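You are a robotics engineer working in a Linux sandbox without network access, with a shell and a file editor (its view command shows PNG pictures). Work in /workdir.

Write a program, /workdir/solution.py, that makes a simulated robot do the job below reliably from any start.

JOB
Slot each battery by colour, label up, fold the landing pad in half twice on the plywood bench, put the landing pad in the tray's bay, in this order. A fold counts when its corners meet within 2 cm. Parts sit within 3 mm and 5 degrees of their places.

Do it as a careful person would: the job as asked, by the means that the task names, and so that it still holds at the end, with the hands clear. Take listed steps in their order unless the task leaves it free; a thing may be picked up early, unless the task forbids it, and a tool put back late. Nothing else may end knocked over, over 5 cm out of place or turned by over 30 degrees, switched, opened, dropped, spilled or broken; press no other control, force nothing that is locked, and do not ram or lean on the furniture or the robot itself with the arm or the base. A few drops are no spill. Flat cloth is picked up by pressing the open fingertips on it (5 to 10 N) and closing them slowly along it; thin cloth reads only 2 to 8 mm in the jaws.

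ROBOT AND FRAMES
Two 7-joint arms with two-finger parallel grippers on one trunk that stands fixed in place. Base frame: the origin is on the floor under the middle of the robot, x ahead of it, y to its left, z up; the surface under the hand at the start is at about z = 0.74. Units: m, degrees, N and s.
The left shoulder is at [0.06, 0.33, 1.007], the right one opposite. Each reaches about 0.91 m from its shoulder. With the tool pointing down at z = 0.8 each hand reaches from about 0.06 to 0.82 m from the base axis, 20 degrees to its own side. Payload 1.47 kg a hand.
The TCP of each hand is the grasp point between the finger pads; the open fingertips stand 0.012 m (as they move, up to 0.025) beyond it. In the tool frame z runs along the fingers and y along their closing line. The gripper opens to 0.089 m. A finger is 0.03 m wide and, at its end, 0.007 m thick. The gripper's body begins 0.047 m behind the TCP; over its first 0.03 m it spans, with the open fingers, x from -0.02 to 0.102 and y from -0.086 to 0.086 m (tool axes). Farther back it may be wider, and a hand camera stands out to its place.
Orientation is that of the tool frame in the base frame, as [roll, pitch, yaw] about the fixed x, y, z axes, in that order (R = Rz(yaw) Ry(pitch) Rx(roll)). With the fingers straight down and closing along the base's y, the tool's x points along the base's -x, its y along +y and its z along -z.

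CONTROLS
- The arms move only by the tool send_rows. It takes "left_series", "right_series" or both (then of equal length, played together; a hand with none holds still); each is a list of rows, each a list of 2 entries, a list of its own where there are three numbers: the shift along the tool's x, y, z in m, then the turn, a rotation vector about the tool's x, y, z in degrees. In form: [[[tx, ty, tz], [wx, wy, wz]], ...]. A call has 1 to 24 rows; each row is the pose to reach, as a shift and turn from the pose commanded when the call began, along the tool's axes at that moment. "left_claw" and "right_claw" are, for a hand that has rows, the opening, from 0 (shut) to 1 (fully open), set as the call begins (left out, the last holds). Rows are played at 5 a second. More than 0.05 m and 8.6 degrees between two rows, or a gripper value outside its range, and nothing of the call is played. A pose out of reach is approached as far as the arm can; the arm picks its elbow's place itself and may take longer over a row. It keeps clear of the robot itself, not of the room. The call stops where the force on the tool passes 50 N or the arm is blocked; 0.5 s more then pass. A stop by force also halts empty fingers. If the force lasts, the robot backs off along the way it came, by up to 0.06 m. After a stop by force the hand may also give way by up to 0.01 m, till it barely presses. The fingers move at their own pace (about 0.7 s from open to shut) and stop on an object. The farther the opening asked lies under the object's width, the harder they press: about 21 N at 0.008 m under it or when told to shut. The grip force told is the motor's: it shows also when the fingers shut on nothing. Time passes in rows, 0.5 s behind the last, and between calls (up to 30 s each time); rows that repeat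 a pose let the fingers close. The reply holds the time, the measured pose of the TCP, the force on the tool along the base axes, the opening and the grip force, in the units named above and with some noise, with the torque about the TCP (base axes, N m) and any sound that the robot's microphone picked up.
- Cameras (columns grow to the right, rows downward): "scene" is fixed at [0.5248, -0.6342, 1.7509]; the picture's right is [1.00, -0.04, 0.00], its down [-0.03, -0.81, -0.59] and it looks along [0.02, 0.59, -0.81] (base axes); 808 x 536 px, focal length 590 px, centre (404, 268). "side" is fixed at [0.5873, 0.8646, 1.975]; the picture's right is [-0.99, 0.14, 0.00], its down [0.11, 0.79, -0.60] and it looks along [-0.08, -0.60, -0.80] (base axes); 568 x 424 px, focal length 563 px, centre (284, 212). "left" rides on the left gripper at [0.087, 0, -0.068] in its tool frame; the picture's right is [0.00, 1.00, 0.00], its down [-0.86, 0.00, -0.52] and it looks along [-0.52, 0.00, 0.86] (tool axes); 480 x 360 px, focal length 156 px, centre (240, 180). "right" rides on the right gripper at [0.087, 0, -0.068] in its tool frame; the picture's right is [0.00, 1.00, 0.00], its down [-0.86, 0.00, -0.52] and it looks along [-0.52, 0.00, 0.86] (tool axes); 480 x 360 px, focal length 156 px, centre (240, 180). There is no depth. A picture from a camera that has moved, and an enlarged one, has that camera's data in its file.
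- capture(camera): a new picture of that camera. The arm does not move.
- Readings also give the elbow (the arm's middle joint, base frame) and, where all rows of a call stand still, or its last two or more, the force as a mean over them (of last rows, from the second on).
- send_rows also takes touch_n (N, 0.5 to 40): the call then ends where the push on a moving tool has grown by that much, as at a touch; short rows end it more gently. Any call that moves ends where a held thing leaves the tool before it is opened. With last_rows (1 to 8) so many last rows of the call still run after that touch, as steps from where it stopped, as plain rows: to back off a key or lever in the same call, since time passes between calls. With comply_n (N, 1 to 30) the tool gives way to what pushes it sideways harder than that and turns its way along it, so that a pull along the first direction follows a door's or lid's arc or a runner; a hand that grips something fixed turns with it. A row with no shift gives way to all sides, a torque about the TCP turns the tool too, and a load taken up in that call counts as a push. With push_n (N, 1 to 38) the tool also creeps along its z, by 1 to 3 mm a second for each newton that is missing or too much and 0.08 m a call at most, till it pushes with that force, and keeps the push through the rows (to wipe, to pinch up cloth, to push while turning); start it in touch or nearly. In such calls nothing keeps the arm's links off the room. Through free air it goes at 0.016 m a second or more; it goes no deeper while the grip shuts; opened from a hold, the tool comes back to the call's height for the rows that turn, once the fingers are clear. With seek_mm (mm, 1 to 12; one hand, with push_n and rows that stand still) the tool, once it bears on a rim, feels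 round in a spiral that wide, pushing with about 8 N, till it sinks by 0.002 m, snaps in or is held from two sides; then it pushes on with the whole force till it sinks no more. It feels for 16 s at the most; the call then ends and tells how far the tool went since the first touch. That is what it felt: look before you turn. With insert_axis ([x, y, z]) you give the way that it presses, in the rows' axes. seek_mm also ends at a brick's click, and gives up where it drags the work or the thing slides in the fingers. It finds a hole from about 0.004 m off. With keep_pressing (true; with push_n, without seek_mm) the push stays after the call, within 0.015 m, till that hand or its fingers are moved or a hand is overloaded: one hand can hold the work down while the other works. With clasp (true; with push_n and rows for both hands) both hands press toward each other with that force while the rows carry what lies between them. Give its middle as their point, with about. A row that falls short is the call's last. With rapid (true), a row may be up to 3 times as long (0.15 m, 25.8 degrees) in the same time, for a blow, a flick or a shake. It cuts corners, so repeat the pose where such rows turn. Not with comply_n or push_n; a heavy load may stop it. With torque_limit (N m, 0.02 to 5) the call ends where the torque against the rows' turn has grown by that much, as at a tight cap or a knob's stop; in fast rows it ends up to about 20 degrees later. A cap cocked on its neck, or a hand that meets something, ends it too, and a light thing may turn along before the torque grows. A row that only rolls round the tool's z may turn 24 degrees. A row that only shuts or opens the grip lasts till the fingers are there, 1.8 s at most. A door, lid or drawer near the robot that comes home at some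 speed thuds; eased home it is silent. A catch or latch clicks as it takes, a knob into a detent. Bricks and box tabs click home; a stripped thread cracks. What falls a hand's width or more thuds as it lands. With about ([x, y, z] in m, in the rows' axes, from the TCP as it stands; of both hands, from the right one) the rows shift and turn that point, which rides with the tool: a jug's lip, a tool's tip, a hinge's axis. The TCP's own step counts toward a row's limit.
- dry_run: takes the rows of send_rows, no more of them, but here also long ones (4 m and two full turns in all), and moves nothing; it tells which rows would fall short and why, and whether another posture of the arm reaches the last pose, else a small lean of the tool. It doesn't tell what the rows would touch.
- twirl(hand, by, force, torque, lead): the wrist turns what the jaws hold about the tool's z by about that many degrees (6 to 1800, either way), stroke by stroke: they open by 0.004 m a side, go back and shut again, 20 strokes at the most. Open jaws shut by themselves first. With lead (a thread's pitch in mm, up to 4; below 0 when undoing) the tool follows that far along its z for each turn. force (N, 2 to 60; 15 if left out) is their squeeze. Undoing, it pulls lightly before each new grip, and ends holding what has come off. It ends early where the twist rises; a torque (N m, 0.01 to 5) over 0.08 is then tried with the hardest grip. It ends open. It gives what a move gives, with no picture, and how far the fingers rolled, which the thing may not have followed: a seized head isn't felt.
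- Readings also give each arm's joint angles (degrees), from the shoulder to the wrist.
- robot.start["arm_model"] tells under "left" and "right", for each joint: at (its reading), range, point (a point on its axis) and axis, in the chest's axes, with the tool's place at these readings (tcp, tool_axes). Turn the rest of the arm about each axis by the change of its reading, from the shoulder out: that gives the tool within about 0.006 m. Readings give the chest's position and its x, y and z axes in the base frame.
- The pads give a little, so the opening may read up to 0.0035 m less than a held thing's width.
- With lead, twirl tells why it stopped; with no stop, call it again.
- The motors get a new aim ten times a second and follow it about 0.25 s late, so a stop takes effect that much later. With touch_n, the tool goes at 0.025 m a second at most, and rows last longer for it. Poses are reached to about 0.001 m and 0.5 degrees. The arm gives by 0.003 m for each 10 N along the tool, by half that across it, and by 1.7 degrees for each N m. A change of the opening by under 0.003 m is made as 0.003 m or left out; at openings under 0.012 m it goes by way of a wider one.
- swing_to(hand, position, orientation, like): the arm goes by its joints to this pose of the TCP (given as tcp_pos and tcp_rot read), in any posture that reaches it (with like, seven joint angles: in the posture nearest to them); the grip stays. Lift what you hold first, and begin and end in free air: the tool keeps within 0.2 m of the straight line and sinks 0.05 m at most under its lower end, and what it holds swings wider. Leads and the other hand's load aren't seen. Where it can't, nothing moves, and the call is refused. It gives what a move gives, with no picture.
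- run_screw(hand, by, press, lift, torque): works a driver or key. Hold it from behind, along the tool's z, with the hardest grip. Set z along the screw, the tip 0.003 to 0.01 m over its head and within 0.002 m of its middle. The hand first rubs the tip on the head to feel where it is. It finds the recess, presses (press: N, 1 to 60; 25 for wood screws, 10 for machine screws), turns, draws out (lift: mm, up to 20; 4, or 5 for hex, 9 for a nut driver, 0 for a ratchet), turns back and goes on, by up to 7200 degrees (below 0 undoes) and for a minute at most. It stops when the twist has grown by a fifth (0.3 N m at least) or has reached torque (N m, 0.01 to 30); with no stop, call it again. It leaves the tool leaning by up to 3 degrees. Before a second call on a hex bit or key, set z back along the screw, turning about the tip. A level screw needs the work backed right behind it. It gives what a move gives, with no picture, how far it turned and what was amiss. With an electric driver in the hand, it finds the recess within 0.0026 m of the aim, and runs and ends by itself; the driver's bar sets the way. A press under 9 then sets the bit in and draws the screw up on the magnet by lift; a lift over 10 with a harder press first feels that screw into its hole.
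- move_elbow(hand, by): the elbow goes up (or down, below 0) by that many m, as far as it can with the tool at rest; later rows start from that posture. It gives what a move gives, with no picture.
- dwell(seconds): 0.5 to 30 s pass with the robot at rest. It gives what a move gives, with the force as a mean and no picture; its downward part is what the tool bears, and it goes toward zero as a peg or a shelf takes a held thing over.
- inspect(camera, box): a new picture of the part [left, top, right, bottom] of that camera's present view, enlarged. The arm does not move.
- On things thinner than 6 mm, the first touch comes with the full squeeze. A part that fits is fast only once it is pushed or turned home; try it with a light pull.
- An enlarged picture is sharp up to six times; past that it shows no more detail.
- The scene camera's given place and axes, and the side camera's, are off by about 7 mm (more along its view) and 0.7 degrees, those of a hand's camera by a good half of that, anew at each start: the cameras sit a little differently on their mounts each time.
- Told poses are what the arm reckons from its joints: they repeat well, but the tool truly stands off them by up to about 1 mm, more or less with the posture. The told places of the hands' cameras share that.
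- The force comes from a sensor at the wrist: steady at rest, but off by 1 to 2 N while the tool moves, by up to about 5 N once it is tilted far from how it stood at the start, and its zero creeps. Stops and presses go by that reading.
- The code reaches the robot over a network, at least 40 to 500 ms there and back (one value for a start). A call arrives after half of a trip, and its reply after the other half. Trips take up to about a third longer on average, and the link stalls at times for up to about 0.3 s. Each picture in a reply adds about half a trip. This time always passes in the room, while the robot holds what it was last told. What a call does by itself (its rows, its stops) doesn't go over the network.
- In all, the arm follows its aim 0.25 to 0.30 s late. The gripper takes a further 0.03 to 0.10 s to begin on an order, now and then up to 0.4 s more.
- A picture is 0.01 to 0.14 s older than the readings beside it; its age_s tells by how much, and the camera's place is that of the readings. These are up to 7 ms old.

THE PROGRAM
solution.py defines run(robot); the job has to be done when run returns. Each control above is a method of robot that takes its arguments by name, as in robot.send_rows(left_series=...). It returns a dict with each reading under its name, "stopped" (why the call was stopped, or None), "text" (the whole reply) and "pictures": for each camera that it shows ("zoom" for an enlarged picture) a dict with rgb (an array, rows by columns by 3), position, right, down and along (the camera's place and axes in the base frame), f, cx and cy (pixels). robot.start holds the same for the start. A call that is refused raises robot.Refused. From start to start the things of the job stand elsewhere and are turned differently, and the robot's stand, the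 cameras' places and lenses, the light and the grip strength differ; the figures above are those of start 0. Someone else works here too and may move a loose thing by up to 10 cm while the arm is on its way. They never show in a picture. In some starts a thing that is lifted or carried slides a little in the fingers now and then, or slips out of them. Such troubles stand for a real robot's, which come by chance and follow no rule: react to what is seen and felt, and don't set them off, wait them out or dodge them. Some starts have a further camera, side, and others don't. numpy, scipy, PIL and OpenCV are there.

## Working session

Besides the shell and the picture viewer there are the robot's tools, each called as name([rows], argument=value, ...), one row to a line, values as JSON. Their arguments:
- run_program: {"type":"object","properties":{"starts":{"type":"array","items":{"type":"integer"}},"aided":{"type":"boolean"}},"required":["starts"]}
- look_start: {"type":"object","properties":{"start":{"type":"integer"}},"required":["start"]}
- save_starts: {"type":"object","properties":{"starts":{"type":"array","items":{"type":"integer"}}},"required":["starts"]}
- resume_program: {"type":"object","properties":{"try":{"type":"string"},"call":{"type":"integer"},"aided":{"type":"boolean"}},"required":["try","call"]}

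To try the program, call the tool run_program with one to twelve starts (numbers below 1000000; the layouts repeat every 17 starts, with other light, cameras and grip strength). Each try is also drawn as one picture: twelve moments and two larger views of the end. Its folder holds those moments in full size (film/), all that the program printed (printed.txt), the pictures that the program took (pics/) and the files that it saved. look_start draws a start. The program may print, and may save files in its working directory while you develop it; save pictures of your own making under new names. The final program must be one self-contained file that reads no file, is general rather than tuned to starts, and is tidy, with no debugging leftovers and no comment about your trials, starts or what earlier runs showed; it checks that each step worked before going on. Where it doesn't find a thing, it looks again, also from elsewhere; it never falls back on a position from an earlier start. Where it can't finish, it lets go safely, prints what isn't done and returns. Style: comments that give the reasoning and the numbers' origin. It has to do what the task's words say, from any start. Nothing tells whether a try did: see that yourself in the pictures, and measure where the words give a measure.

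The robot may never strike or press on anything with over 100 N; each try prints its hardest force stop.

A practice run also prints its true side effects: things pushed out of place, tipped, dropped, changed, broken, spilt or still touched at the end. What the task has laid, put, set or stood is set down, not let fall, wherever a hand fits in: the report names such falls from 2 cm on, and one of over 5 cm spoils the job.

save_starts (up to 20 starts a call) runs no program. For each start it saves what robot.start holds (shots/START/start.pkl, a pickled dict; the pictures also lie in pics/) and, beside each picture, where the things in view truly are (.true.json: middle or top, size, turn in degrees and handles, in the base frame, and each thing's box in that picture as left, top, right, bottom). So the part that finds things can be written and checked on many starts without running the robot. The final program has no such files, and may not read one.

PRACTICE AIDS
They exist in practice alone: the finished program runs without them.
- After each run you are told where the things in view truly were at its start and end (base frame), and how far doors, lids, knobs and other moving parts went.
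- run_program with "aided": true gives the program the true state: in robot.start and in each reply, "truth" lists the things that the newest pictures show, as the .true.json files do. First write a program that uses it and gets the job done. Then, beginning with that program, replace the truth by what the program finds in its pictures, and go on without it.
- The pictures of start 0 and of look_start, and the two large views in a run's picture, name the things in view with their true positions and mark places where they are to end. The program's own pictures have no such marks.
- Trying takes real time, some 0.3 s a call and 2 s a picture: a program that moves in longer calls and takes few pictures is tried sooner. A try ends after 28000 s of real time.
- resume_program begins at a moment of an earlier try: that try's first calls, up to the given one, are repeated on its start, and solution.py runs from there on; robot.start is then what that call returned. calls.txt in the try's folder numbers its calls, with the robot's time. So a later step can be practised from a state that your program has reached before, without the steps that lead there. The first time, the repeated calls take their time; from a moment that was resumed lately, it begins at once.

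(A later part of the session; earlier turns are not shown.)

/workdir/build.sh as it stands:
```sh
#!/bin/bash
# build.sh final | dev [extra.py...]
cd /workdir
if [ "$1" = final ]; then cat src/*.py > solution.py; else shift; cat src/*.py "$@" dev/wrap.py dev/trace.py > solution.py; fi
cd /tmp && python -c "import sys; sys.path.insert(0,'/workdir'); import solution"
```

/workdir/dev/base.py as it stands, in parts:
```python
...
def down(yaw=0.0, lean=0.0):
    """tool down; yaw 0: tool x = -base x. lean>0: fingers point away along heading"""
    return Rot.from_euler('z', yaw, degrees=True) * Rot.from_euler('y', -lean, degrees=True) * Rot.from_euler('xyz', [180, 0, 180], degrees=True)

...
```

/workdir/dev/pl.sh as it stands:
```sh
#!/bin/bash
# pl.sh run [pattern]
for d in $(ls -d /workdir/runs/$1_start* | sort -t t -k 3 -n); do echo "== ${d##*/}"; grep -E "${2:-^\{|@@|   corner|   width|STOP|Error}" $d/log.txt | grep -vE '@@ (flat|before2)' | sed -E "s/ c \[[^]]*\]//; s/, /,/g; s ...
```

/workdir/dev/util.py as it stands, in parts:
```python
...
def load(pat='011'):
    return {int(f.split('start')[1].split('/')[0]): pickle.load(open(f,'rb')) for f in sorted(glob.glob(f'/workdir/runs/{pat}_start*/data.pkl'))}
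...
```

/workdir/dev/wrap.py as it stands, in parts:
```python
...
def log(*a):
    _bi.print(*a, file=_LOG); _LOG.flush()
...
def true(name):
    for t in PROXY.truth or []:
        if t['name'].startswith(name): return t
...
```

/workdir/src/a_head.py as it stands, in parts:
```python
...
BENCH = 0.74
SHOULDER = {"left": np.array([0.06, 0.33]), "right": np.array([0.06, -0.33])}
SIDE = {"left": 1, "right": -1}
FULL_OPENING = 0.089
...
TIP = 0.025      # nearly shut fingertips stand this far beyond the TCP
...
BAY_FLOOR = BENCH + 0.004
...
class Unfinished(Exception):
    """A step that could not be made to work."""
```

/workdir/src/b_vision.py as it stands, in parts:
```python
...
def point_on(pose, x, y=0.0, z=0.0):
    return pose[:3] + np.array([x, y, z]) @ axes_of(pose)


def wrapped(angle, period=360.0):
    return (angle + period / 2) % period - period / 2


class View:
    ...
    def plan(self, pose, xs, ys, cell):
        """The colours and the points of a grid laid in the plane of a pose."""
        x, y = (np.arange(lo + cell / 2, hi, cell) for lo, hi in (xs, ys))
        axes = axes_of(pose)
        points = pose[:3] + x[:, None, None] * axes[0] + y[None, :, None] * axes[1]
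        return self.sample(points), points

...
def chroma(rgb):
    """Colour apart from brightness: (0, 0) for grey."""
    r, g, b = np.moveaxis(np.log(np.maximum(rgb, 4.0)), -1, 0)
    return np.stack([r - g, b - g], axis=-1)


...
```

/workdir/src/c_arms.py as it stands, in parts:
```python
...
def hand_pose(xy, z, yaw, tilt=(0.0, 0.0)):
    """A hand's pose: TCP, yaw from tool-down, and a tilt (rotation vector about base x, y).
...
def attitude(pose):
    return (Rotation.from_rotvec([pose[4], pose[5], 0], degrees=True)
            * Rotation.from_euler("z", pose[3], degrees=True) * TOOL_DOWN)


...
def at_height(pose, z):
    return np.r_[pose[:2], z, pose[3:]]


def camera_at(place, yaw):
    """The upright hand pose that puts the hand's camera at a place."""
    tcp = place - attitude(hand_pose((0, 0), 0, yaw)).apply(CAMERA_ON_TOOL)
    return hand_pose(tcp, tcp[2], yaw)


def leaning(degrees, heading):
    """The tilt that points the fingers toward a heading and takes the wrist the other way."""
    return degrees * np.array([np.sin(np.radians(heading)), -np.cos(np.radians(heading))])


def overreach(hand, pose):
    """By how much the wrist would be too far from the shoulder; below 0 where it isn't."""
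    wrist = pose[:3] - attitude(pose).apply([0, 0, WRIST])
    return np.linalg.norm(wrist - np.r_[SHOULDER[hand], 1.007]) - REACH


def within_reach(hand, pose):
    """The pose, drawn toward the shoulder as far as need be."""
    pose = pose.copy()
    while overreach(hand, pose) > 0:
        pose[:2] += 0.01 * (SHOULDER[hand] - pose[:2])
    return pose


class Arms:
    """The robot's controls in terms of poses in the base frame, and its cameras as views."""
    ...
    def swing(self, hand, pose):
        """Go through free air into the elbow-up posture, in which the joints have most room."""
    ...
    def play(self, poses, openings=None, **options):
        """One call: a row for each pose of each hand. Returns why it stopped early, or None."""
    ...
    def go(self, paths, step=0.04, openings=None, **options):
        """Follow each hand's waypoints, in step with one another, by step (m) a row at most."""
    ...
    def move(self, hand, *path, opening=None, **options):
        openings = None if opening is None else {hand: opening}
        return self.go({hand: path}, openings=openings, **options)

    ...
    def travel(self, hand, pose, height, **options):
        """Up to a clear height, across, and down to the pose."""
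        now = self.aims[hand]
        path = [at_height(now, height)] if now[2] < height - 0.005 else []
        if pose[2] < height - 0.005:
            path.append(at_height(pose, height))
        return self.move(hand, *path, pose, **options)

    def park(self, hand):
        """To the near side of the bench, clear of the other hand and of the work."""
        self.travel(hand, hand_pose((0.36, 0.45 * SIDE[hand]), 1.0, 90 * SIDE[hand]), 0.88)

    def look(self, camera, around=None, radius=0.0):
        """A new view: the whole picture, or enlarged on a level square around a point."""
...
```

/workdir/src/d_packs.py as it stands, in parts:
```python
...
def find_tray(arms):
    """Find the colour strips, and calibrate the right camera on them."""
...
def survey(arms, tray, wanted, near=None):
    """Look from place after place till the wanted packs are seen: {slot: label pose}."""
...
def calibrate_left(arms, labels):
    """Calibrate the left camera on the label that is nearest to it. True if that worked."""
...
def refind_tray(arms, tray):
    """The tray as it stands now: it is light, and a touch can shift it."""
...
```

```bash
cd /workdir && python - <<'E'
import json,glob,numpy as np
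for s in range(17):
    T=sum((json.load(open(f))['things'] for f in glob.glob(f'/workdir/shots/{s}/pics/000_*.true.json')),[])
    g=lambda n:([t for t in T if t['name'].startswith(n)]+[None])[0]
    p=g('landing'); tr=g('grey'); b=g('plywood')
    C=np.array(p['own_corners'])
    print(s,C[0,:2],C[1,:2],C[2,:2],round(np.degrees(np.arctan2(*(C[0]-C[1])[1::-1]))-90),tr and (tr['centre'][:2],tr['yaw']),b['top'],round(np.linalg.norm(C[1,:2]+(0.015,0.014)-(0.06,-0.33)),3), sorted(set(t['name'] for t in T if 'pack' not in t['name']))[4:])
E
```

```text
0 [0.603 0.454] [0.539 0.133] [0.864 0.073] -11 ([0.67, -0.35], -90.0) [0.625, -0.225, 0.74] 0.687 []
1 [0.469 0.334] [0.428 0.01 ] [ 0.757 -0.026] -7 ([0.67, -0.45], -90.0) [0.625, -0.325, 0.74] 0.522 []
2 [0.458 0.467] [0.461 0.14 ] [0.791 0.148] 1 ([0.67, -0.35], -90.0) [0.625, -0.225, 0.74] 0.638 []
3 [0.43  0.278] [ 0.464 -0.048] [ 0.796 -0.003] 6 None [0.625, -0.325, 0.74] 0.513 []
4 [0.517 0.318] [ 0.507 -0.009] [ 0.837 -0.014] -2 ([0.67, -0.45], -90.0) [0.625, -0.325, 0.74] 0.571 []
5 [0.452 0.332] [0.462 0.005] [0.792 0.02 ] 2 ([0.67, -0.4], -90.0) [0.625, -0.275, 0.74] 0.544 []
6 [0.604 0.38 ] [0.525 0.063] [ 0.847 -0.012] -14 ([0.67, -0.45], -90.0) [0.625, -0.325, 0.74] 0.629 []
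7 [0.526 0.448] [0.553 0.122] [0.881 0.154] 5 ([0.67, -0.35], -90.0) [0.625, -0.225, 0.74] 0.689 []
8 [0.545 0.425] [0.504 0.101] [0.832 0.064] -7 ([0.67, -0.35], -90.0) [0.625, -0.225, 0.74] 0.639 []
9 [0.58  0.404] [0.503 0.086] [0.825 0.014] -14 ([0.67, -0.4], -90.0) [0.625, -0.275, 0.74] 0.628 []
10 [0.487 0.322] [0.566 0.004] [0.885 0.089] 14 ([0.67, -0.4], -90.0) [0.625, -0.275, 0.74] 0.627 []
11 [0.451 0.276] [ 0.483 -0.05 ] [ 0.811 -0.012] 6 None [0.625, -0.325, 0.74] 0.528 []
12 [0.577 0.51 ] [0.575 0.183] [0.905 0.186] 0 ([0.72, -0.25], -90.0) [0.675, -0.125, 0.74] 0.747 []
13 [0.552 0.453] [0.522 0.127] [0.851 0.102] -5 ([0.67, -0.3], -90.0) [0.625, -0.175, 0.74] 0.67 []
14 [0.468 0.414] [0.416 0.091] [0.743 0.043] -9 ([0.67, -0.4], -90.0) [0.625, -0.275, 0.74] 0.572 []
15 [0.537 0.472] [0.536 0.145] [0.866 0.149] 0 ([0.67, -0.35], -90.0) [0.625, -0.225, 0.74] 0.693 []
16 [0.435 0.331] [0.447 0.003] [0.777 0.021] 2 ([0.67, -0.45], -90.0) [0.625, -0.325, 0.74] 0.531 []
```

```bash
cd /workdir && cat > src/e_pad.py <<'E'
# ---------------------------------------------------------------- the landing pad

Outline = namedtuple("Outline", "points middle size turn area")

PAD = 0.33
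PINCH = 0.04            # opening for a pinch; wider ones bunch the cloth and jam in the jaws
ONE_PLY = 0.0008        # empty jaws read 0, and about 2 mm for each ply
ON_CLOTH = BENCH + 0.11  # a hand at this height is well clear of the lying pad
# Places of the left camera, 0.38 m over the bench, from which to see the pad's near edge.
PAD_SURVEY = [(0.68, 0.2), (0.6, 0.3), (0.7, 0.38), (0.68, 0.02), (0.5, 0.15)]
# The hanging pad is drawn away from the robot as it touches down (x, z of the hands), so that
# its hem trails flat and isn't folded under; then the hands come back over the lying part.
HANG = (0.31, 1.12)
DRAPE = [(0.33, 1.09), (0.45, 1.035), (0.63, 0.855), (0.57, 0.875), (0.52, 0.87)]


def unit(heading):
    return np.array([np.cos(np.radians(heading)), np.sin(np.radians(heading))])


def frame(turn):
    """Rows: the directions ahead and to the left, turned by some degrees."""
    return np.array([unit(turn), unit(turn + 90)])


def turn_of(left, right):
    """By how much the line between two points is turned from the base's y axis."""
    return np.degrees(np.arctan2(*(left - right)[::-1])) - 90


def outline_in(view, floor=BENCH):
    """The largest orange patch, laid on a floor; None if there is none."""
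    rgb, points = view.plan(np.array([0, 0, floor + 0.001, 0, 0]), (0.2, 1.0), (-0.8, 0.7), 0.0015)
    # The chroma of plywood is about (0.2, -0.35), that of the pad (0.9, -1.2).
    c = chroma(rgb)
    mask = ((c[..., 0] > 0.52) & (c[..., 1] < -0.55) & (rgb[..., 0] > 60)).astype(np.uint8)
    # Growing the mask by 15 mm joins it across the white print.
    parts = cv2.connectedComponents(cv2.dilate(mask, np.ones((21, 21))))[1] * mask
    counts = np.bincount(parts.ravel(), minlength=2)[1:]
    if counts.max() < 200:
        return None
    points = points[parts == 1 + counts.argmax()][:, :2]
    hull = cv2.convexHull(points.astype(np.float32))
    middle, _, angle = cv2.minAreaRect(hull)
    turn = wrapped(angle, 90)
    return Outline(points, np.array(middle), np.ptp(points @ frame(turn).T, axis=0), turn,
                   cv2.contourArea(hull))


def corner(outline, heading):
    return outline.points[np.argmax(outline.points @ unit(heading))]


def corner_near(arms, hand, expected, heading):
    """A corner of the pad, in an enlarged picture; None if it isn't about where expected."""
    outline = outline_in(arms.look(hand, np.r_[expected, BENCH], 0.05))
    if outline is not None:
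        near = outline.points[np.abs(outline.points - expected).max(axis=1) < 0.045]
        if len(near):
            seen = corner(outline._replace(points=near), heading)
            if np.linalg.norm(seen - expected) < 0.025:
                return seen
    return None


def has_shape(outline, size):
    """A full rectangle of this size. Corners 2 cm apart would widen it by 1 cm or more."""
    return (np.abs(np.sort(outline.size) - np.sort(size)).max() < 0.025
            and outline.area > 0.85 * np.prod(outline.size))


def look_down(arms, hand, near, floor=BENCH):
    """The folded pad's outline, seen from straight above; searched for if it isn't near."""
    for spot in [near] + [np.subtract(place, (0.08, 0)) for place in PAD_SURVEY]:
        for _ in range(3):
            # The camera sees 40 degrees toward the fingers but only 18 the other way.
            place = np.r_[min(spot[0] + 0.06, 0.76), spot[1], BENCH + 0.33]
            station = within_reach(hand, camera_at(place, 180 * SIDE[hand]))
            arms.travel(hand, station, ON_CLOTH, opening=FULL_OPENING)
            outline = outline_in(arms.look(hand), floor)
            if outline is None:
                break
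            if np.linalg.norm(outline.middle - spot) < 0.04:
                return outline
            spot = outline.middle
    raise Unfinished("I can't find the landing pad")


def pinch(arms, poses, opening, sweep=(0.0, 0.0), floor=BENCH):
    """Press the open fingertips on the cloth with 7 N and close them slowly.

    Meanwhile the hands shift by sweep: half the opening keeps one finger where it is. There is no
    step between 14 mm and shut, because the jaws reach narrow openings by way of wider ones.
    """
    tips = np.interp(opening, (0.03, 0.06, FULL_OPENING), (TIP, 0.021, 0.013))
    arms.go({hand: [at_height(pose, floor + tips + 0.005)] for hand, pose in poses.items()},
            step=0.02, openings=dict.fromkeys(poses, opening))
    steps = list(np.linspace(opening, 0.014, 1 + int(np.ceil((opening - 0.014) / 0.012)))) + [0]
    for width in steps:
        shift = np.r_[np.multiply(sweep, 1 - width / opening), np.zeros(4)]
        rows = 3 if width in (opening, 0) else 1
        arms.play({hand: [at_height(pose, arms.aims[hand][2]) + shift] * rows
                   for hand, pose in poses.items()}, dict.fromkeys(poses, width), push_n=7)
        for hand in poses:
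            arms.aims[hand][2] = arms.pose(hand)[2]


def pat(arms, hand, xy, yaw, floor=BENCH):
    """Press the cloth flat at one place. Its plies rub, so it mostly stays down."""
    pose = leaned(hand, hand_pose(xy, floor + TIP, yaw))
    arms.travel(hand, at_height(pose, pose[2] + 0.035), pose[2] + 0.06, opening=0)
    arms.move(hand, pose, step=0.006, touch_n=3)
    arms.move(hand, at_height(pose, pose[2] + 0.06), step=0.02)


def leaned(hand, pose):
    """The pose, leaned about the fingertips just as far as the arm needs to reach it."""
    heading = np.degrees(np.arctan2(*(pose[:2] - SHOULDER[hand])[::-1]))
    for lean in range(0, 40, 2):
        result = np.r_[pose[:4], leaning(lean, heading)]
        result[:3] += (0, 0, -TIP) - attitude(result).apply([0, 0, TIP])
        if overreach(hand, result) < 0:
            break
    return result


def abreast(left, right, z):
    """Both hands over two points, jaws closing across the line between them, cameras inward."""
    turn = turn_of(left, right)
    return {"left": hand_pose(left, z, 90 + turn), "right": hand_pose(right, z, turn - 90)}


def follow(arms, stations, step=0.025, **options):
    return arms.go({hand: [poses[hand] for poses in stations] for hand in SIDE}, step, **options)


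def grips_at(corners, ahead, inward, z):
    """Both hands' poses, ahead of two corners (one distance for each hand) and inward of them."""
    x, y = frame(turn_of(*corners))
    return abreast(corners[0] + ahead[0] * x - inward * y, corners[1] + ahead[1] * x + inward * y, z)


def near_corners(arms):
    """The left and the right end of the spread pad's edge toward the robot."""
    for place in PAD_SURVEY:
        arms.travel("left", camera_at(np.r_[place, BENCH + 0.38], 180), 1.0, opening=FULL_OPENING)
        outline = outline_in(arms.look("left"))
        if outline is not None:
            corners = corner(outline, 135), corner(outline, -135)
            if abs(np.linalg.norm(np.subtract(*corners)) - PAD) < 0.025:
                return corners
    raise Unfinished("I can't make out the landing pad's corners")


def draw_nearer(arms, corners):
    """Slide the pad toward the right arm by its right corner, along its diagonal to keep it flat."""
    heading = turn_of(*corners) - 135
    pose = hand_pose(corners[1] - 0.03 * unit(heading), BENCH + TIP + 0.004, 180)
    arms.travel("left", pose, ON_CLOTH, opening=0)
    arms.play({"left": [pose] * 3}, push_n=5)
    arms.aims["left"][2] = arms.pose("left")[2]
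    arms.move("left", arms.aims["left"] + np.r_[0.1 * unit(heading), np.zeros(4)], step=0.01,
              push_n=5)
    arms.move("left", at_height(arms.pose("left"), ON_CLOTH))


def both_hold(arms):
    return min(arms.width(hand) for hand in SIDE) > ONE_PLY


def release(arms, hands):
    """Let go of cloth that lies just under the fingertips, and lift the hands off it."""
    arms.play({hand: [arms.aims[hand]] * 3 for hand in hands}, dict.fromkeys(hands, 0.035))
    arms.go({hand: [at_height(arms.aims[hand], ON_CLOTH)] for hand in hands}, step=0.02)


def take_near_corners(arms):
    """Pinch both near corners and lift them a little. Returns how far apart the hands are."""
    for _ in range(6):
        corners = near_corners(arms)
        if overreach("right", hand_pose(corners[1], BENCH + TIP, 0)) > -0.02:
            draw_nearer(arms, corners)
            continue
        follow(arms, [grips_at(corners, (0, 0), 0, z) for z in (0.9, 0.83)], 0.04,
               openings=dict.fromkeys(SIDE, PINCH))
        turn = turn_of(*corners)
        corners = [corner_near(arms, hand, expected, turn + 135 * SIDE[hand])
                   for hand, expected in zip(SIDE, corners)]
        if not any(seen is None for seen in corners):
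            # The outer finger stands on the bench and scoops the edge up; the fingers' sides
            # are flush with the pad's sides.
            poses = grips_at(corners, (0.015, 0.015), 0.014, 0.8)
            follow(arms, [poses])
            pinch(arms, poses, PINCH)
            follow(arms, [poses], 0.02)
            if both_hold(arms):
                return np.linalg.norm(poses["left"][:2] - poses["right"][:2])
            follow(arms, [grips_at(corners, (0.015, 0.015), 0.014, BENCH + 0.03)], 0.01)
            release(arms, SIDE)
        arms.park("right")
    raise Unfinished("I can't pick up the landing pad")


def fold_toward_robot(arms, tray):
    """The first fold. Returns about where the middle of the folded strip lies.

    The pad is hung up by its near corners, which also shakes out a turned-over corner, draped on
    the bench beside the tray, and the held corners are laid on the other two.
    """
    span = take_near_corners(arms)
    y = max(0.08, tray.pose[1] + 0.38, YC)

    def station(x, z):
        return abreast(np.array([x, y + span / 2]), np.array([x, y - span / 2]), z)

    follow(arms, [station(*HANG)], 0.035)
    arms.robot.dwell(seconds=1)
    if not both_hold(arms):
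        raise Unfinished("the landing pad slipped")
    follow(arms, [station(*place) for place in DRAPE])
    outlines = [outline_in(arms.look(hand)) for hand in SIDE]
    if None in outlines or not both_hold(arms):
        raise Unfinished("the landing pad slipped")
    # The held part is in the air and seems wider than it is; 150 degrees picks the lying corners.
    corners = [corner(outline, 150 * SIDE[hand]) for hand, outline in zip(SIDE, outlines)]
    inward = (np.linalg.norm(np.subtract(*corners)) - span) / 2 - 0.003
    # The pinched hem stands up in the jaws, and falls out ahead of them as they open.
    ahead = np.array(LAND1)
    follow(arms, [grips_at(corners, ahead + 0.03, inward, 0.82),
                  grips_at(corners, ahead, inward, 0.785)])
    follow(arms, [grips_at(corners, ahead, inward, BENCH + TIP + 0.008)], 0.006)
    release(arms, SIDE)
    arms.park("right")
    return np.mean(corners, axis=0) + (PAD / 4, 0)


def take_left_edge(arms, hand, near, size, opening, plies, floor=BENCH):
    """Pinch the middle of the folded pad's left edge. Returns its outline before the pinch.

    The inner finger pins the pad while the outer one sweeps all the layers up against it. The
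    jaws must then read within plies: less is a lost layer, more is a wad of the top one alone.
    """
    for attempt in range(6):
        outline = look_down(arms, hand, near, floor)
        near, (x, y) = outline.middle, frame(outline.turn)
        if attempt == 0 and not has_shape(outline, size):
            raise Unfinished("the landing pad doesn't lie as it should after the fold")
        along = near @ x + (-0.007, 0.008, -0.02)[attempt % 3]

        def grip(seen):
            edge = (seen.points[np.abs(seen.points @ x - along) < 0.015] @ y).max(initial=-1)
            return hand_pose(along * x + (edge + OUT2 - opening / 2) * y, floor + 0.08,
                             180 * SIDE[hand] + outline.turn)

        arms.travel(hand, grip(outline), ON_CLOTH, opening=opening)
        close = outline_in(arms.look(hand, np.r_[grip(outline)[:2] + 0.03 * x, floor], 0.07), floor)
        if close is None or np.linalg.norm(
                corner(close, outline.turn + 45) - corner(outline, outline.turn + 45)) > 0.02:
            continue
        pose = grip(close)
        arms.move(hand, at_height(pose, floor + 0.06))
        pinch(arms, {hand: pose}, opening, -y * opening / 2, floor)
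        low = arms.aims[hand]
        if plies[0] < arms.width(hand) < plies[1]:
            arms.move(hand, low + np.r_[-0.005 * y, 0.035, np.zeros(3)], step=0.015)
            if arms.width(hand) > plies[0]:
                return outline
        # Opening toward the edge strokes the cloth flat again.
        low = at_height(low, floor + TIP + 0.006)
        arms.move(hand, low, step=0.015)
        arms.move(hand, low + np.r_[opening * y, np.zeros(4)], step=0.01, opening=0.03)
    raise Unfinished("I can't get hold of all the landing pad's layers")


def fold_to_right(arms, near):
    """The second fold: the strip's left end onto its right end. Returns the middle of the pad."""
    strip = take_left_edge(arms, "left", near, (PAD / 2, PAD), W2, PLIES2)
    x, y = frame(strip.turn)
    start, target = arms.aims["left"], corner(strip, strip.turn - 135)
    along = (start[:2] - corner(strip, strip.turn + 135)) @ x

    def station(to_go, z):
        return hand_pose(target + along * x + (LAND2 + to_go) * y, z, start[3])

    way = (start[:2] - station(0, 0)[:2]) @ y
    arms.move("left", station(way - 0.045, 0.86), station(way / 2, 0.875), step=0.025)
    # The sweep slides the strip by some millimetres, so look where its end is now.
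    seen = corner_near(arms, "left", target, strip.turn - 135)
    target = target if seen is None else seen
    arms.move("left", station(0.05, 0.845), station(0, 0.794), step=0.025)
    arms.move("left", station(0, 0.778), step=0.008)
    # The leading finger, as it opens and goes on, irons out the hem that stood up in the jaws.
    arms.play({"left": [station(-0.0075, 0.778), station(-0.015, 0.778)]}, {"left": 0.03})
    arms.move("left", station(-0.06, 0.78), step=0.01)
    pat(arms, "left", target + 0.012 * (x + y), start[3])
    arms.park("left")
    return target + PAD / 4 * (x + y)


def lay_in_bay(arms, tray, near, floor=BENCH):
    """Carry the pad by its spine, and draw it into the bay so that it trails flat."""
    pad = take_left_edge(arms, "right", near, (PAD / 2, PAD / 2), W3, PLIES3, floor)
    x, y = frame(tray.pose[3])
    start = arms.aims["right"]
    hanging = PAD / 2 - (W3 - OUT2)
    touch = BAY_FLOOR + TIP + hanging
    # High enough to clear the slotted packs, whose tops are 49 mm over the bench, by 35 mm.
    high = BENCH + 0.049 + 0.035 + TIP + hanging + 0.01
    yaw = tray.pose[3] - 180
    end = point_on(tray.pose, BAY_X)[:2] + (start[:2] - pad.middle) @ unit(pad.turn) * x
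    end += (PAD / 4 - W3 / 2) * y

    def station(to_go, z):
        return leaned("right", hand_pose(end - to_go * y, z, yaw))

    arms.move("right", hand_pose(start[:2] - 0.6 * hanging * unit(pad.turn + 90), high, yaw),
              step=0.02)
    arms.move("right", station(0.17, high), step=0.03)
    arms.move("right", station(0.17, touch + 0.025), station(0.1, touch - 0.015),
              station(0.02, 0.8), station(0, 0.782), step=0.02)
    release(arms, ["right"])


def lies_in_bay(tray, outline):
    x, y = ((outline.points - tray.pose[:2]) @ frame(tray.pose[3]).T).T
    return np.abs(x - BAY_X).max() < BAY[0] / 2 and np.abs(y).max() < BAY[1] / 2


def stow_pad(arms, tray, near):
    floor = BENCH
    for _ in range(3):
        tray = refind_tray(arms, tray)
        lay_in_bay(arms, tray, near, floor)
        tray = refind_tray(arms, tray)
        pad = look_down(arms, "right", point_on(tray.pose, BAY_X)[:2], BAY_FLOOR)
        if lies_in_bay(tray, pad):
            x, y = frame(pad.turn)
            pat(arms, "right", corner(pad, pad.turn - 135) + 0.012 * (x + y), -180, BAY_FLOOR)
            return tray
        near = pad.middle
    raise Unfinished("the landing pad isn't in the bay")


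YC, LAND1, W2, OUT2, LAND2, PLIES2, W3, PLIES3 = 0, (0.022, 0.012), 0.04, 0.007, 0.041, (0.0037, 0.0065), 0.065, (0.0037, 0.0085)
BAY_X, BAY = 0.208, (0.264, 0.302)

E
cat > dev/y0.py <<'E'
TRACE = []
def padlog(arms, tag, cam='scene'):
    if 'truth' not in PROXY.start: return
    arms.robot.capture(camera=cam)
    t = true('landing')
    if t is None: log('@@', tag, 'none'); return
    C = np.array(t['own_corners'])
    d = lambda a, b: round(1000 * np.linalg.norm(C[a] - C[b]))
    log('@@', tag, (C * 1000).round().astype(int).tolist(), 'open', t['lies_open'], 'top', t['top_z'], 'c', t['centre'],
        'd03,d12', d(0, 3), d(1, 2), 'max', max(d(a, b) for a in range(4) for b in range(4)))
    return C
def _after(name):
    f = globals()[name]
    def w(arms, *a, **k):
        if name == 'pat': padlog(arms, 'before_pat')
        r = f(arms, *a, **k); padlog(arms, name); return r
    globals()[name] = w
for _n in 'draw_nearer fold_toward_robot take_left_edge pat'.split(): _after(_n)
_pinch = pinch
def pinch(arms, poses, *a, **k):
    _pinch(arms, poses, *a, **k); log('   width', *[arms.width(h) for h in poses])
_has = has_shape
def has_shape(o, size):
    r = _has(o, size); log('   shape', o.middle, o.size, round(o.turn, 1), round(o.area / np.prod(o.size), 3), r); return r
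def layout():
    c = [t for t in PROXY.start['truth'] if t['name'].startswith('landing')][0]['centre'][:2]
    table = [[0.728,0.26],[0.607,0.151],[0.62,0.303],[0.607,0.132],[0.671,0.148],[0.617,0.171],[0.719,0.181],[0.699,0.296],[0.683,0.241],[0.697,0.206],[0.682,0.2],[0.626,0.127],[0.735,0.343],[0.696,0.274],[0.6,0.225],[0.697,0.306],[0.601,0.171]]
    return int(np.argmin(np.linalg.norm(np.array(table) - c, axis=1)))
def pad_only(robot):
    global YC
    arms = Arms(robot)
    arms.swing("left", hand_pose((0.36, 0.45), 1.0, 90))
    tray = find_tray(arms)
    labels = survey(arms, tray, range(4))
    calibrate_left(arms, labels)
    log('mounts', {k: v.round(4).tolist() for k, v in arms.mounts.items()})
    YC = max(l[1] for l in labels.values()) + 0.22
    stow_pad(arms, tray, fold_to_right(arms, fold_toward_robot(arms, tray)))
    arms.park('right')
E
cat > dev/y1.py <<'E'
def DEV(robot):
    pad_only(robot)
E
sed -i 's/|   corner|   width|/|   corner|   shape|   width|Unfinished:|/' dev/pl.sh
./build.sh dev dev/y0.py dev/y1.py
```

```text
(no output)
```

run_program(starts=[18,21,22,23,26,27,31,33], aided=true)

```text
start 18: the program ran to its end; ended at 180 s after 146 calls; force stops 0; side effects: landing pad is still touched; picture: runs/021_start18/film.png
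truly, at the start (base frame, m): green flight pack middle [0.621, -0.187, 0.756], turned -103.0 degrees; pink flight pack middle [0.532, -0.118, 0.756], turned -58.0 degrees; white flight pack middle [0.527, -0.215, 0.756], turned -88.0 degrees; blue flight pack middle [0.633, -0.062, 0.756], turned -109.0 degrees; landing pad middle [0.607, 0.151, 0.741], its own corners [[0.469, 0.335, 0.741], [0.428, 0.01, 0.741], [0.757, -0.026, 0.741], [0.668, 0.167, 0.741]], 88% lying open; plywood bench top [0.625, -0.325, 0.74], turned -90.0 degrees; tray's bay top [0.714, -0.45, 0.744], turned -90.0 degrees; grey field tray middle [0.67, -0.45, 0.758], turned -90.0 degrees
truly, at the end (base frame, m): green flight pack middle [0.621, -0.187, 0.756], turned -103.0 degrees; pink flight pack middle [0.532, -0.118, 0.756], turned -58.0 degrees; white flight pack middle [0.527, -0.215, 0.756], turned -88.0 degrees; blue flight pack middle [0.633, -0.062, 0.756], turned -109.0 degrees; landing pad middle [0.431, 0.228, 0.742], its own corners [[0.359, 0.397, 0.734], [0.354, 0.068, 0.742], [0.35, 0.059, 0.741], [0.358, 0.391, 0.737]], 50% lying open; plywood bench top [0.625, -0.325, 0.74], turned -90.0 degrees; tray's bay top [0.714, -0.45, 0.744], turned -90.0 degrees; white lead middle [0.6, 0.535, 0.742]; grey field tray middle [0.67, -0.45, 0.758], turned -90.0 degrees; yellow lead middle [0.6, 0.68, 0.742]
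edge
    raise Unfinished("I can't get hold of all the landing pad's layers")
<run_path>.Unfinished: I can't get hold of all the landing pad's layers

start 21: the program ran to its end; ended at 165 s after 124 calls; force stops 0; side effects: none; picture: runs/021_start21/film.png
truly, at the start (base frame, m): green flight pack middle [0.646, -0.225, 0.756], turned -112.0 degrees; pink flight pack middle [0.568, -0.121, 0.756], turned -112.0 degrees; white flight pack middle [0.572, -0.218, 0.756], turned -120.0 degrees; blue flight pack middle [0.651, -0.054, 0.756], turned -75.0 degrees; landing pad middle [0.671, 0.148, 0.741], its own corners [[0.517, 0.318, 0.741], [0.507, -0.009, 0.741], [0.837, -0.014, 0.741], [0.73, 0.169, 0.741]], 88% lying open; plywood bench top [0.625, -0.325, 0.74], turned -90.0 degrees; tray's bay top [0.714, -0.45, 0.744], turned -90.0 degrees; grey field tray middle [0.67, -0.45, 0.758], turned -90.0 degrees
truly, at the end (base frame, m): green flight pack middle [0.646, -0.225, 0.756], turned -112.0 degrees; pink flight pack middle [0.568, -0.121, 0.756], turned -112.0 degrees; white flight pack middle [0.572, -0.218, 0.756], turned -120.0 degrees; blue flight pack middle [0.651, -0.054, 0.756], turned -75.0 degrees; landing pad middle [0.418, 0.062, 0.744], its own corners [[0.33, -0.02, 0.75], [0.339, -0.013, 0.741], [0.338, -0.012, 0.741], [0.336, -0.015, 0.749]], 27% lying open; plywood bench top [0.625, -0.325, 0.74], turned -90.0 degrees; tray's bay top [0.714, -0.45, 0.744], turned -90.0 degrees; white lead middle [0.6, 0.535, 0.742]; yellow lead middle [0.6, 0.68, 0.742]; white plug middle [0.698, 0.495, 0.746], turned -90.0 degrees; white plug middle [0.698, 0.575, 0.746], turned -90.0 degrees
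edge
    raise Unfinished("I can't get hold of all the landing pad's layers")
<run_path>.Unfinished: I can't get hold of all the landing pad's layers

start 22: the program ran to its end; ended at 195 s after 120 calls; force stops 0; side effects: none; picture: runs/021_start22/film.png
truly, at the start (base frame, m): green flight pack middle [0.632, -0.166, 0.756], turned -82.0 degrees; pink flight pack middle [0.542, -0.04, 0.756], turned -106.0 degrees; white flight pack middle [0.557, -0.144, 0.756], turned -87.0 degrees; blue flight pack middle [0.64, -0.029, 0.756], turned -72.0 degrees; landing pad middle [0.617, 0.171, 0.741], its own corners [[0.452, 0.332, 0.741], [0.462, 0.005, 0.741], [0.792, 0.02, 0.741], [0.674, 0.196, 0.741]], 89% lying open; plywood bench top [0.625, -0.275, 0.74], turned -90.0 degrees; tray's bay top [0.714, -0.4, 0.744], turned -90.0 degrees; grey field tray middle [0.67, -0.4, 0.758], turned -90.0 degrees
truly, at the end (base frame, m): green flight pack middle [0.632, -0.166, 0.756], turned -82.0 degrees; pink flight pack middle [0.542, -0.04, 0.756], turned -106.0 degrees; white flight pack middle [0.557, -0.144, 0.756], turned -87.0 degrees; blue flight pack middle [0.64, -0.029, 0.756], turned -72.0 degrees; landing pad middle [0.421, 0.093, 0.744], its own corners [[0.33, 0.015, 0.745], [0.366, 0.019, 0.742], [0.342, 0.016, 0.741], [0.338, 0.022, 0.745]], 26% lying open; plywood bench top [0.625, -0.275, 0.74], turned -90.0 degrees; tray's bay top [0.714, -0.4, 0.744], turned -90.0 degrees; white lead middle [0.6, 0.585, 0.742]; white plug middle [0.698, 0.545, 0.746], turned -90.0 degrees; yellow lead middle [0.6, 0.73, 0.742]
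edge
    raise Unfinished("I can't get hold of all the landing pad's layers")
<run_path>.Unfinished: I can't get hold of all the landing pad's layers

start 23: the program ran to its end; ended at 192 s after 122 calls; force stops 0; side effects: none; picture: runs/021_start23/film.png
truly, at the start (base frame, m): green flight pack middle [0.635, -0.203, 0.756], turned -100.0 degrees; pink flight pack middle [0.571, -0.061, 0.756], turned -113.0 degrees; white flight pack middle [0.563, -0.204, 0.756], turned -72.0 degrees; blue flight pack middle [0.666, -0.069, 0.756], turned -88.0 degrees; landing pad middle [0.719, 0.181, 0.741], its own corners [[0.604, 0.38, 0.741], [0.525, 0.063, 0.741], [0.847, -0.012, 0.741], [0.782, 0.19, 0.741]], 89% lying open; plywood bench top [0.625, -0.325, 0.74], turned -90.0 degrees; tray's bay top [0.714, -0.45, 0.744], turned -90.0 degrees; grey field tray middle [0.67, -0.45, 0.758], turned -90.0 degrees
truly, at the end (base frame, m): green flight pack middle [0.635, -0.203, 0.756], turned -100.0 degrees; pink flight pack middle [0.571, -0.061, 0.756], turned -113.0 degrees; white flight pack middle [0.563, -0.204, 0.756], turned -72.0 degrees; blue flight pack middle [0.666, -0.069, 0.756], turned -88.0 degrees; landing pad middle [0.71, -0.445, 0.751], its own corners [[0.621, -0.521, 0.746], [0.664, -0.514, 0.746], [0.647, -0.522, 0.745], [0.647, -0.525, 0.751]], 25% lying open; plywood bench top [0.625, -0.325, 0.74], turned -90.0 degrees; tray's bay top [0.714, -0.45, 0.744], turned -90.0 degrees; grey field tray middle [0.67, -0.45, 0.758], turned -90.0 degrees

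start 26: the program ran to its end; ended at 209 s after 145 calls; force stops 0; side effects: landing pad is still touched; picture: runs/021_start26/film.png
truly, at the start (base frame, m): green flight pack middle [0.628, -0.166, 0.756], turned -98.0 degrees; pink flight pack middle [0.574, -0.06, 0.756], turned -69.0 degrees; white flight pack middle [0.532, -0.152, 0.756], turned -82.0 degrees; blue flight pack middle [0.639, -0.023, 0.756], turned -81.0 degrees; landing pad middle [0.697, 0.206, 0.741], its own corners [[0.58, 0.405, 0.741], [0.503, 0.086, 0.741], [0.825, 0.014, 0.741], [0.759, 0.216, 0.741]], 88% lying open; plywood bench top [0.625, -0.275, 0.74], turned -90.0 degrees; tray's bay top [0.714, -0.4, 0.744], turned -90.0 degrees; grey field tray middle [0.67, -0.4, 0.758], turned -90.0 degrees
truly, at the end (base frame, m): green flight pack middle [0.628, -0.166, 0.756], turned -98.0 degrees; pink flight pack middle [0.574, -0.06, 0.756], turned -69.0 degrees; white flight pack middle [0.532, -0.152, 0.756], turned -82.0 degrees; blue flight pack middle [0.639, -0.023, 0.756], turned -81.0 degrees; landing pad middle [0.428, 0.273, 0.742], its own corners [[0.361, 0.447, 0.738], [0.363, 0.115, 0.742], [0.346, 0.104, 0.741], [0.359, 0.439, 0.74]], 50% lying open; plywood bench top [0.625, -0.275, 0.74], turned -90.0 degrees; tray's bay top [0.714, -0.4, 0.744], turned -90.0 degrees; white lead middle [0.6, 0.585, 0.742]; white plug middle [0.698, 0.545, 0.746], turned -90.0 degrees; grey field tray middle [0.67, -0.4, 0.758], turned -90.0 degrees; white plug middle [0.698, 0.625, 0.746], turned -90.0 degrees; yellow lead middle [0.6, 0.73, 0.742]; yellow plug middle [0.698, 0.69, 0.746], turned -90.0 degrees
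edge
    raise Unfinished("I can't get hold of all the landing pad's layers")
<run_path>.Unfinished: I can't get hold of all the landing pad's layers

start 27: the program ran to its end; ended at 199 s after 128 calls; force stops 0; side effects: none; picture: runs/021_start27/film.png
truly, at the start (base frame, m): green flight pack middle [0.656, -0.137, 0.756], turned -112.0 degrees; pink flight pack middle [0.53, -0.078, 0.756], turned -102.0 degrees; white flight pack middle [0.553, -0.178, 0.756], turned -111.0 degrees; blue flight pack middle [0.66, -0.048, 0.756], turned -76.0 degrees; landing pad middle [0.682, 0.2, 0.741], its own corners [[0.487, 0.322, 0.741], [0.566, 0.004, 0.741], [0.885, 0.089, 0.741], [0.733, 0.237, 0.741]], 89% lying open; plywood bench top [0.625, -0.275, 0.74], turned -90.0 degrees; tray's bay top [0.714, -0.4, 0.744], turned -90.0 degrees; grey field tray middle [0.67, -0.4, 0.758], turned -90.0 degrees
truly, at the end (base frame, m): green flight pack middle [0.656, -0.137, 0.756], turned -112.0 degrees; pink flight pack middle [0.53, -0.078, 0.756], turned -102.0 degrees; white flight pack middle [0.553, -0.178, 0.756], turned -111.0 degrees; blue flight pack middle [0.66, -0.048, 0.756], turned -76.0 degrees; landing pad middle [0.713, -0.393, 0.749], its own corners [[0.634, -0.482, 0.752], [0.625, -0.47, 0.745], [0.625, -0.463, 0.745], [0.643, -0.468, 0.75]], 25% lying open; plywood bench top [0.625, -0.275, 0.74], turned -90.0 degrees; tray's bay top [0.714, -0.4, 0.744], turned -90.0 degrees; grey field tray middle [0.67, -0.4, 0.758], turned -90.0 degrees; white lead middle [0.6, 0.585, 0.742]; white plug middle [0.698, 0.545, 0.746], turned -90.0 degrees; yellow lead middle [0.6, 0.73, 0.742]

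start 31: the program ran to its end; ended at 218 s after 150 calls; force stops 0; side effects: none; picture: runs/021_start31/film.png
truly, at the start (base frame, m): green flight pack middle [0.667, -0.139, 0.756], turned -65.0 degrees; pink flight pack middle [0.577, -0.002, 0.756], turned -84.0 degrees; white flight pack middle [0.567, -0.124, 0.756], turned -118.0 degrees; blue flight pack middle [0.652, -0.018, 0.756], turned -95.0 degrees; landing pad middle [0.6, 0.225, 0.741], its own corners [[0.468, 0.414, 0.741], [0.416, 0.091, 0.741], [0.743, 0.043, 0.741], [0.661, 0.239, 0.741]], 88% lying open; plywood bench top [0.625, -0.275, 0.74], turned -90.0 degrees; tray's bay top [0.714, -0.4, 0.744], turned -90.0 degrees; grey field tray middle [0.67, -0.4, 0.758], turned -90.0 degrees
truly, at the end (base frame, m): green flight pack middle [0.667, -0.139, 0.756], turned -65.0 degrees; pink flight pack middle [0.577, -0.002, 0.756], turned -84.0 degrees; white flight pack middle [0.567, -0.124, 0.756], turned -118.0 degrees; blue flight pack middle [0.652, -0.018, 0.756], turned -95.0 degrees; landing pad middle [0.714, -0.367, 0.75], its own corners [[0.63, -0.45, 0.753], [0.639, -0.449, 0.745], [0.637, -0.447, 0.745], [0.632, -0.437, 0.752]], 24% lying open; plywood bench top [0.625, -0.275, 0.74], turned -90.0 degrees; tray's bay top [0.714, -0.4, 0.744], turned -90.0 degrees; grey field tray middle [0.67, -0.4, 0.758], turned -90.0 degrees; white lead middle [0.6, 0.585, 0.742]; white plug middle [0.698, 0.545, 0.746], turned -90.0 degrees

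start 33: the program ran to its end; ended at 186 s after 147 calls; force stops 0; side effects: landing pad is still touched; picture: runs/021_start33/film.png
truly, at the start (base frame, m): green flight pack middle [0.624, -0.235, 0.756], turned -59.0 degrees; pink flight pack middle [0.532, -0.066, 0.756], turned -104.0 degrees; white flight pack middle [0.52, -0.178, 0.756], turned -109.0 degrees; blue flight pack middle [0.669, -0.097, 0.756], turned -101.0 degrees; landing pad middle [0.601, 0.171, 0.741], its own corners [[0.435, 0.331, 0.741], [0.447, 0.003, 0.741], [0.777, 0.021, 0.741], [0.658, 0.197, 0.741]], 88% lying open; plywood bench top [0.625, -0.325, 0.74], turned -90.0 degrees; tray's bay top [0.714, -0.45, 0.744], turned -90.0 degrees; grey field tray middle [0.67, -0.45, 0.758], turned -90.0 degrees
truly, at the end (base frame, m): green flight pack middle [0.624, -0.235, 0.756], turned -59.0 degrees; pink flight pack middle [0.532, -0.066, 0.756], turned -104.0 degrees; white flight pack middle [0.52, -0.178, 0.756], turned -109.0 degrees; blue flight pack middle [0.669, -0.097, 0.756], turned -101.0 degrees; landing pad middle [0.435, 0.231, 0.742], its own corners [[0.372, 0.412, 0.736], [0.352, 0.074, 0.743], [0.348, 0.066, 0.741], [0.379, 0.395, 0.735]], 49% lying open; plywood bench top [0.625, -0.325, 0.74], turned -90.0 degrees; tray's bay top [0.714, -0.45, 0.744], turned -90.0 degrees; white lead middle [0.6, 0.535, 0.742]; white plug middle [0.698, 0.495, 0.746], turned -90.0 degrees; white plug middle [0.698, 0.575, 0.746], turned -90.0 degrees; grey field tray middle [0.67, -0.45, 0.758], turned -90.0 degrees; yellow lead middle [0.6, 0.68, 0.742]; yellow plug middle [0.698, 0.64, 0.746], turned -90.0 degrees; yellow plug middle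 [0.698, 0.72, 0.746], turned -90.0 degrees
edge
    raise Unfinished("I can't get hold of all the landing pad's layers")
<run_path>.Unfinished: I can't get hold of all the landing pad's layers
```

```bash
cd /workdir; dev/pl.sh 021
```

```text
== 021_start18
   width 0.004 0.0052
@@ fold_toward_robot [[361,317,743],[352,-17,744],[343,-18,741],[353,316,741]] open 0.51 top 0.756 d03,d12 8 10 max 335
   shape [0.4292 0.1465] [0.1646 0.344 ] -1.1 0.979 True
   width 0.0036
   width 0.0064
   width 0.0023
   width 0.0029
   width 0.0064
   width 0.0081
<run_path>.Unfinished: I cant get hold of all the landing pads layers
== 021_start21
   width 0.0035 0.002
@@ fold_toward_robot [[353,321,742],[348,-13,743],[338,-13,741],[349,321,741]] open 0.5 top 0.756 d03,d12 4 10 max 334
   shape [0.4225 0.1513] [0.1656 0.3422] -0.9 0.979 True
   width 0.0039
@@ take_left_edge [[358,308,782],[348,-11,743],[338,-11,741],[364,310,771]] open 0.47 top 0.789 d03,d12 13 10 max 323
@@ before_pat [[332,-17,759],[339,-13,741],[337,-12,741],[337,-14,756]] open 0.26 top 0.776 d03,d12 7 2 max 20
#88 129.3  [pat<fold_to_right<pad_only<DEV] {touch_n: 3} l: [0.3548,-0.0077,0.7674] [-180.0,0.2,-0.9] F[0.3,-0.1,1.5] w0.0/21.6 STOP row 6 (left hand): the force on the t
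@@ pat [[330,-20,750],[339,-13,741],[338,-12,741],[336,-15,749]] open 0.27 top 0.776 d03,d12 8 1 max 15
   shape [0.4174 0.0605] [0.1741 0.1699] -1.6 0.915 True
<run_path>.Unfinished: I cant get hold of all the landing pads layers
== 021_start22
   width 0.0024 0.0024
@@ fold_toward_robot [[354,349,742],[362,16,742],[341,13,741],[352,348,741]] open 0.5 top 0.756 d03,d12 2 21 max 336
   shape [0.4241 0.1775] [0.1662 0.3481] -1.3 0.964 True
   width 0.004
@@ take_left_edge [[356,333,787],[362,20,742],[341,17,741],[362,333,780]] open 0.46 top 0.793 d03,d12 9 21 max 320
@@ before_pat [[331,17,758],[365,19,742],[341,17,741],[339,23,760]] open 0.26 top 0.772 d03,d12 10 24 max 38
#84 146.0  [pat<fold_to_right<pad_only<DEV] {touch_n: 3} l: [0.3535,0.0312,0.7674] [-179.9,0.0,-1.4] F[0.0,-0.2,1.8] w0.0/22.4 STOP row 6 (left hand): the force on the to
@@ pat [[330,15,745],[366,19,742],[342,16,741],[338,22,745]] open 0.26 top 0.772 d03,d12 11 24 max 36
   shape [0.419  0.0954] [0.1778 0.166 ] -2.8 0.93 True
<run_path>.Unfinished: I cant get hold of all the landing pads layers
== 021_start23
   width 0.0051 0.002
@@ fold_toward_robot [[355,314,743],[367,-18,742],[346,-22,741],[352,314,741]] open 0.5 top 0.757 d03,d12 4 21 max 336
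   shape [0.4297 0.1432] [0.1645 0.348 ] -0.4 0.967 True
   width 0.0048
@@ take_left_edge [[357,299,785],[367,-15,742],[346,-19,741],[361,297,782]] open 0.46 top 0.79 d03,d12 5 21 max 321
@@ before_pat [[336,-17,741],[370,-16,742],[346,-19,741],[341,-20,741]] open 0.26 top 0.783 d03,d12 6 24 max 34
#84 128.0  [pat<fold_to_right<pad_only<DEV] {touch_n: 3} l: [0.3605,-0.0058,0.773] [-179.6,0.1,-0.3] F[0.1,-0.2,0.8] w0.0/22.2 STOP row 6 (left hand): the force on the to
@@ pat [[326,-14,744],[372,-12,741],[347,-19,741],[346,-29,747]] open 0.25 top 0.789 d03,d12 25 26 max 46
   shape [0.4233 0.0519] [0.1838 0.1645] -4.3 0.93 True
   width 0.0071
@@ take_left_edge [[327,-34,743],[372,-30,741],[347,-37,741],[354,-44,753]] open 0.2 top 0.806 d03,d12 30 26 max 45
@@ before_pat [[623,-521,745],[663,-515,746],[646,-523,745],[647,-526,758]] open 0.25 top 0.793 d03,d12 28 19 max 40
#119 186.7  [pat<stow_pad<pad_only<DEV] {touch_n: 3} r: [0.6387,-0.5065,0.7717] [179.8,-0.1,-0.1] F[0.5,0.8,1.4] w0.0/22.1 STOP row 6 (right hand): the force on the tool 
@@ pat [[621,-521,746],[664,-514,746],[647,-522,745],[647,-525,751]] open 0.25 top 0.793 d03,d12 27 19 max 44
== 021_start26
   width 0.0044 0.0028
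@@ fold_toward_robot [[357,359,742],[359,27,742],[337,24,741],[350,358,741]] open 0.5 top 0.755 d03,d12 7 22 max 336
   shape [0.4245 0.1894] [0.1675 0.3442] -1.6 0.972 True
   width 0.0028
   width 0.0044
   width 0.0024
   width 0.0024
   width 0.0076
   width 0.0112
<run_path>.Unfinished: I cant get hold of all the landing pads layers
== 021_start27
   width 0.0031 0.0037
@@ fold_toward_robot [[355,328,744],[352,-6,742],[345,-10,741],[349,326,741]] open 0.5 top 0.756 d03,d12 7 8 max 338
   shape [0.4246 0.1563] [0.1632 0.3466] -0.6 0.969 True
   width 0.0044
@@ take_left_edge [[352,308,790],[352,-3,742],[345,-6,741],[361,307,786]] open 0.47 top 0.794 d03,d12 10 8 max 318
@@ before_pat [[335,-13,752],[343,-8,741],[345,-6,741],[345,-7,748]] open 0.26 top 0.759 d03,d12 12 3 max 16
#90 138.3  [pat<fold_to_right<pad_only<DEV] {touch_n: 3} l: [0.3606,0.0013,0.7677] [-179.9,0.0,-0.5] F[0.0,0.1,1.3] w0.0/20.9 STOP row 6 (left hand): the force on the too
@@ pat [[334,-14,748],[343,-8,741],[345,-7,741],[344,-7,746]] open 0.26 top 0.759 d03,d12 12 2 max 15
   shape [0.4205 0.07  ] [0.1755 0.1695] 0.0 0.927 True
   width 0.0082
@@ take_left_edge [[339,-29,749],[347,-24,741],[349,-23,741],[349,-17,746]] open 0.2 top 0.809 d03,d12 16 2 max 16
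@@ before_pat [[634,-482,752],[625,-470,745],[625,-462,745],[643,-468,750]] open 0.25 top 0.775 d03,d12 17 8 max 23
#125 193.4  [pat<stow_pad<pad_only<DEV] {touch_n: 3} r: [0.6468,-0.4672,0.7712] [-179.9,0.0,-0.1] F[-0.5,0.1,1.1] w0.0/23.1 STOP row 6 (right hand): the force on the tool
@@ pat [[634,-482,752],[625,-470,745],[625,-463,745],[643,-468,750]] open 0.25 top 0.775 d03,d12 17 7 max 22
== 021_start31
   width 0.0044 0.0028
@@ fold_toward_robot [[357,376,745],[350,41,742],[339,40,741],[352,376,741]] open 0.5 top 0.756 d03,d12 6 11 max 337
   shape [0.4261 0.2053] [0.1648 0.341 ] -1.5 0.976 True
   width 0.006
@@ take_left_edge [[360,359,788],[349,44,742],[339,43,741],[362,363,780]] open 0.46 top 0.788 d03,d12 9 10 max 323
@@ before_pat [[341,32,756],[340,42,741],[338,43,741],[344,38,755]] open 0.25 top 0.778 d03,d12 7 2 max 19
#84 128.1  [pat<fold_to_right<pad_only<DEV] {touch_n: 3} l: [0.358,0.0494,0.7678] [179.9,0.1,-1.4] F[-0.2,-0.2,1.9] w0.0/18.2 STOP row 6 (left hand): the force on the too
@@ pat [[339,30,748],[340,42,741],[338,43,741],[343,38,749]] open 0.25 top 0.778 d03,d12 9 2 max 15
   shape [0.4224 0.1165] [0.172  0.1711] 0.6 0.923 True
   width 0.01
   width 0.008
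@@ take_left_edge [[341,68,749],[341,79,741],[339,80,741],[343,81,748]] open 0.18 top 0.813 d03,d12 13 2 max 15
@@ before_pat [[630,-450,754],[639,-449,745],[637,-447,745],[633,-437,752]] open 0.24 top 0.782 d03,d12 13 3 max 15
#147 212.9  [pat<stow_pad<pad_only<DEV] {touch_n: 3} r: [0.6418,-0.4349,0.7713] [-179.8,-0.2,0.0] F[0.2,0.0,1.0] w0.0/18.5 STOP row 6 (right hand): the force on the tool 
@@ pat [[630,-450,753],[639,-449,745],[637,-447,745],[632,-437,752]] open 0.24 top 0.782 d03,d12 13 3 max 16
== 021_start33
   width 0.0024 0.0024
@@ fold_toward_robot [[365,316,749],[348,-21,743],[340,-22,741],[361,313,741]] open 0.5 top 0.756 d03,d12 9 8 max 339
   shape [0.428  0.1408] [0.1674 0.3426] -3.1 0.973 True
   width 0.0035
   width 0.0059
   width 0.0095
   width 0.0049
   width 0.0056
   width 0.0091
<run_path>.Unfinished: I cant get hold of all the landing pads layers
```

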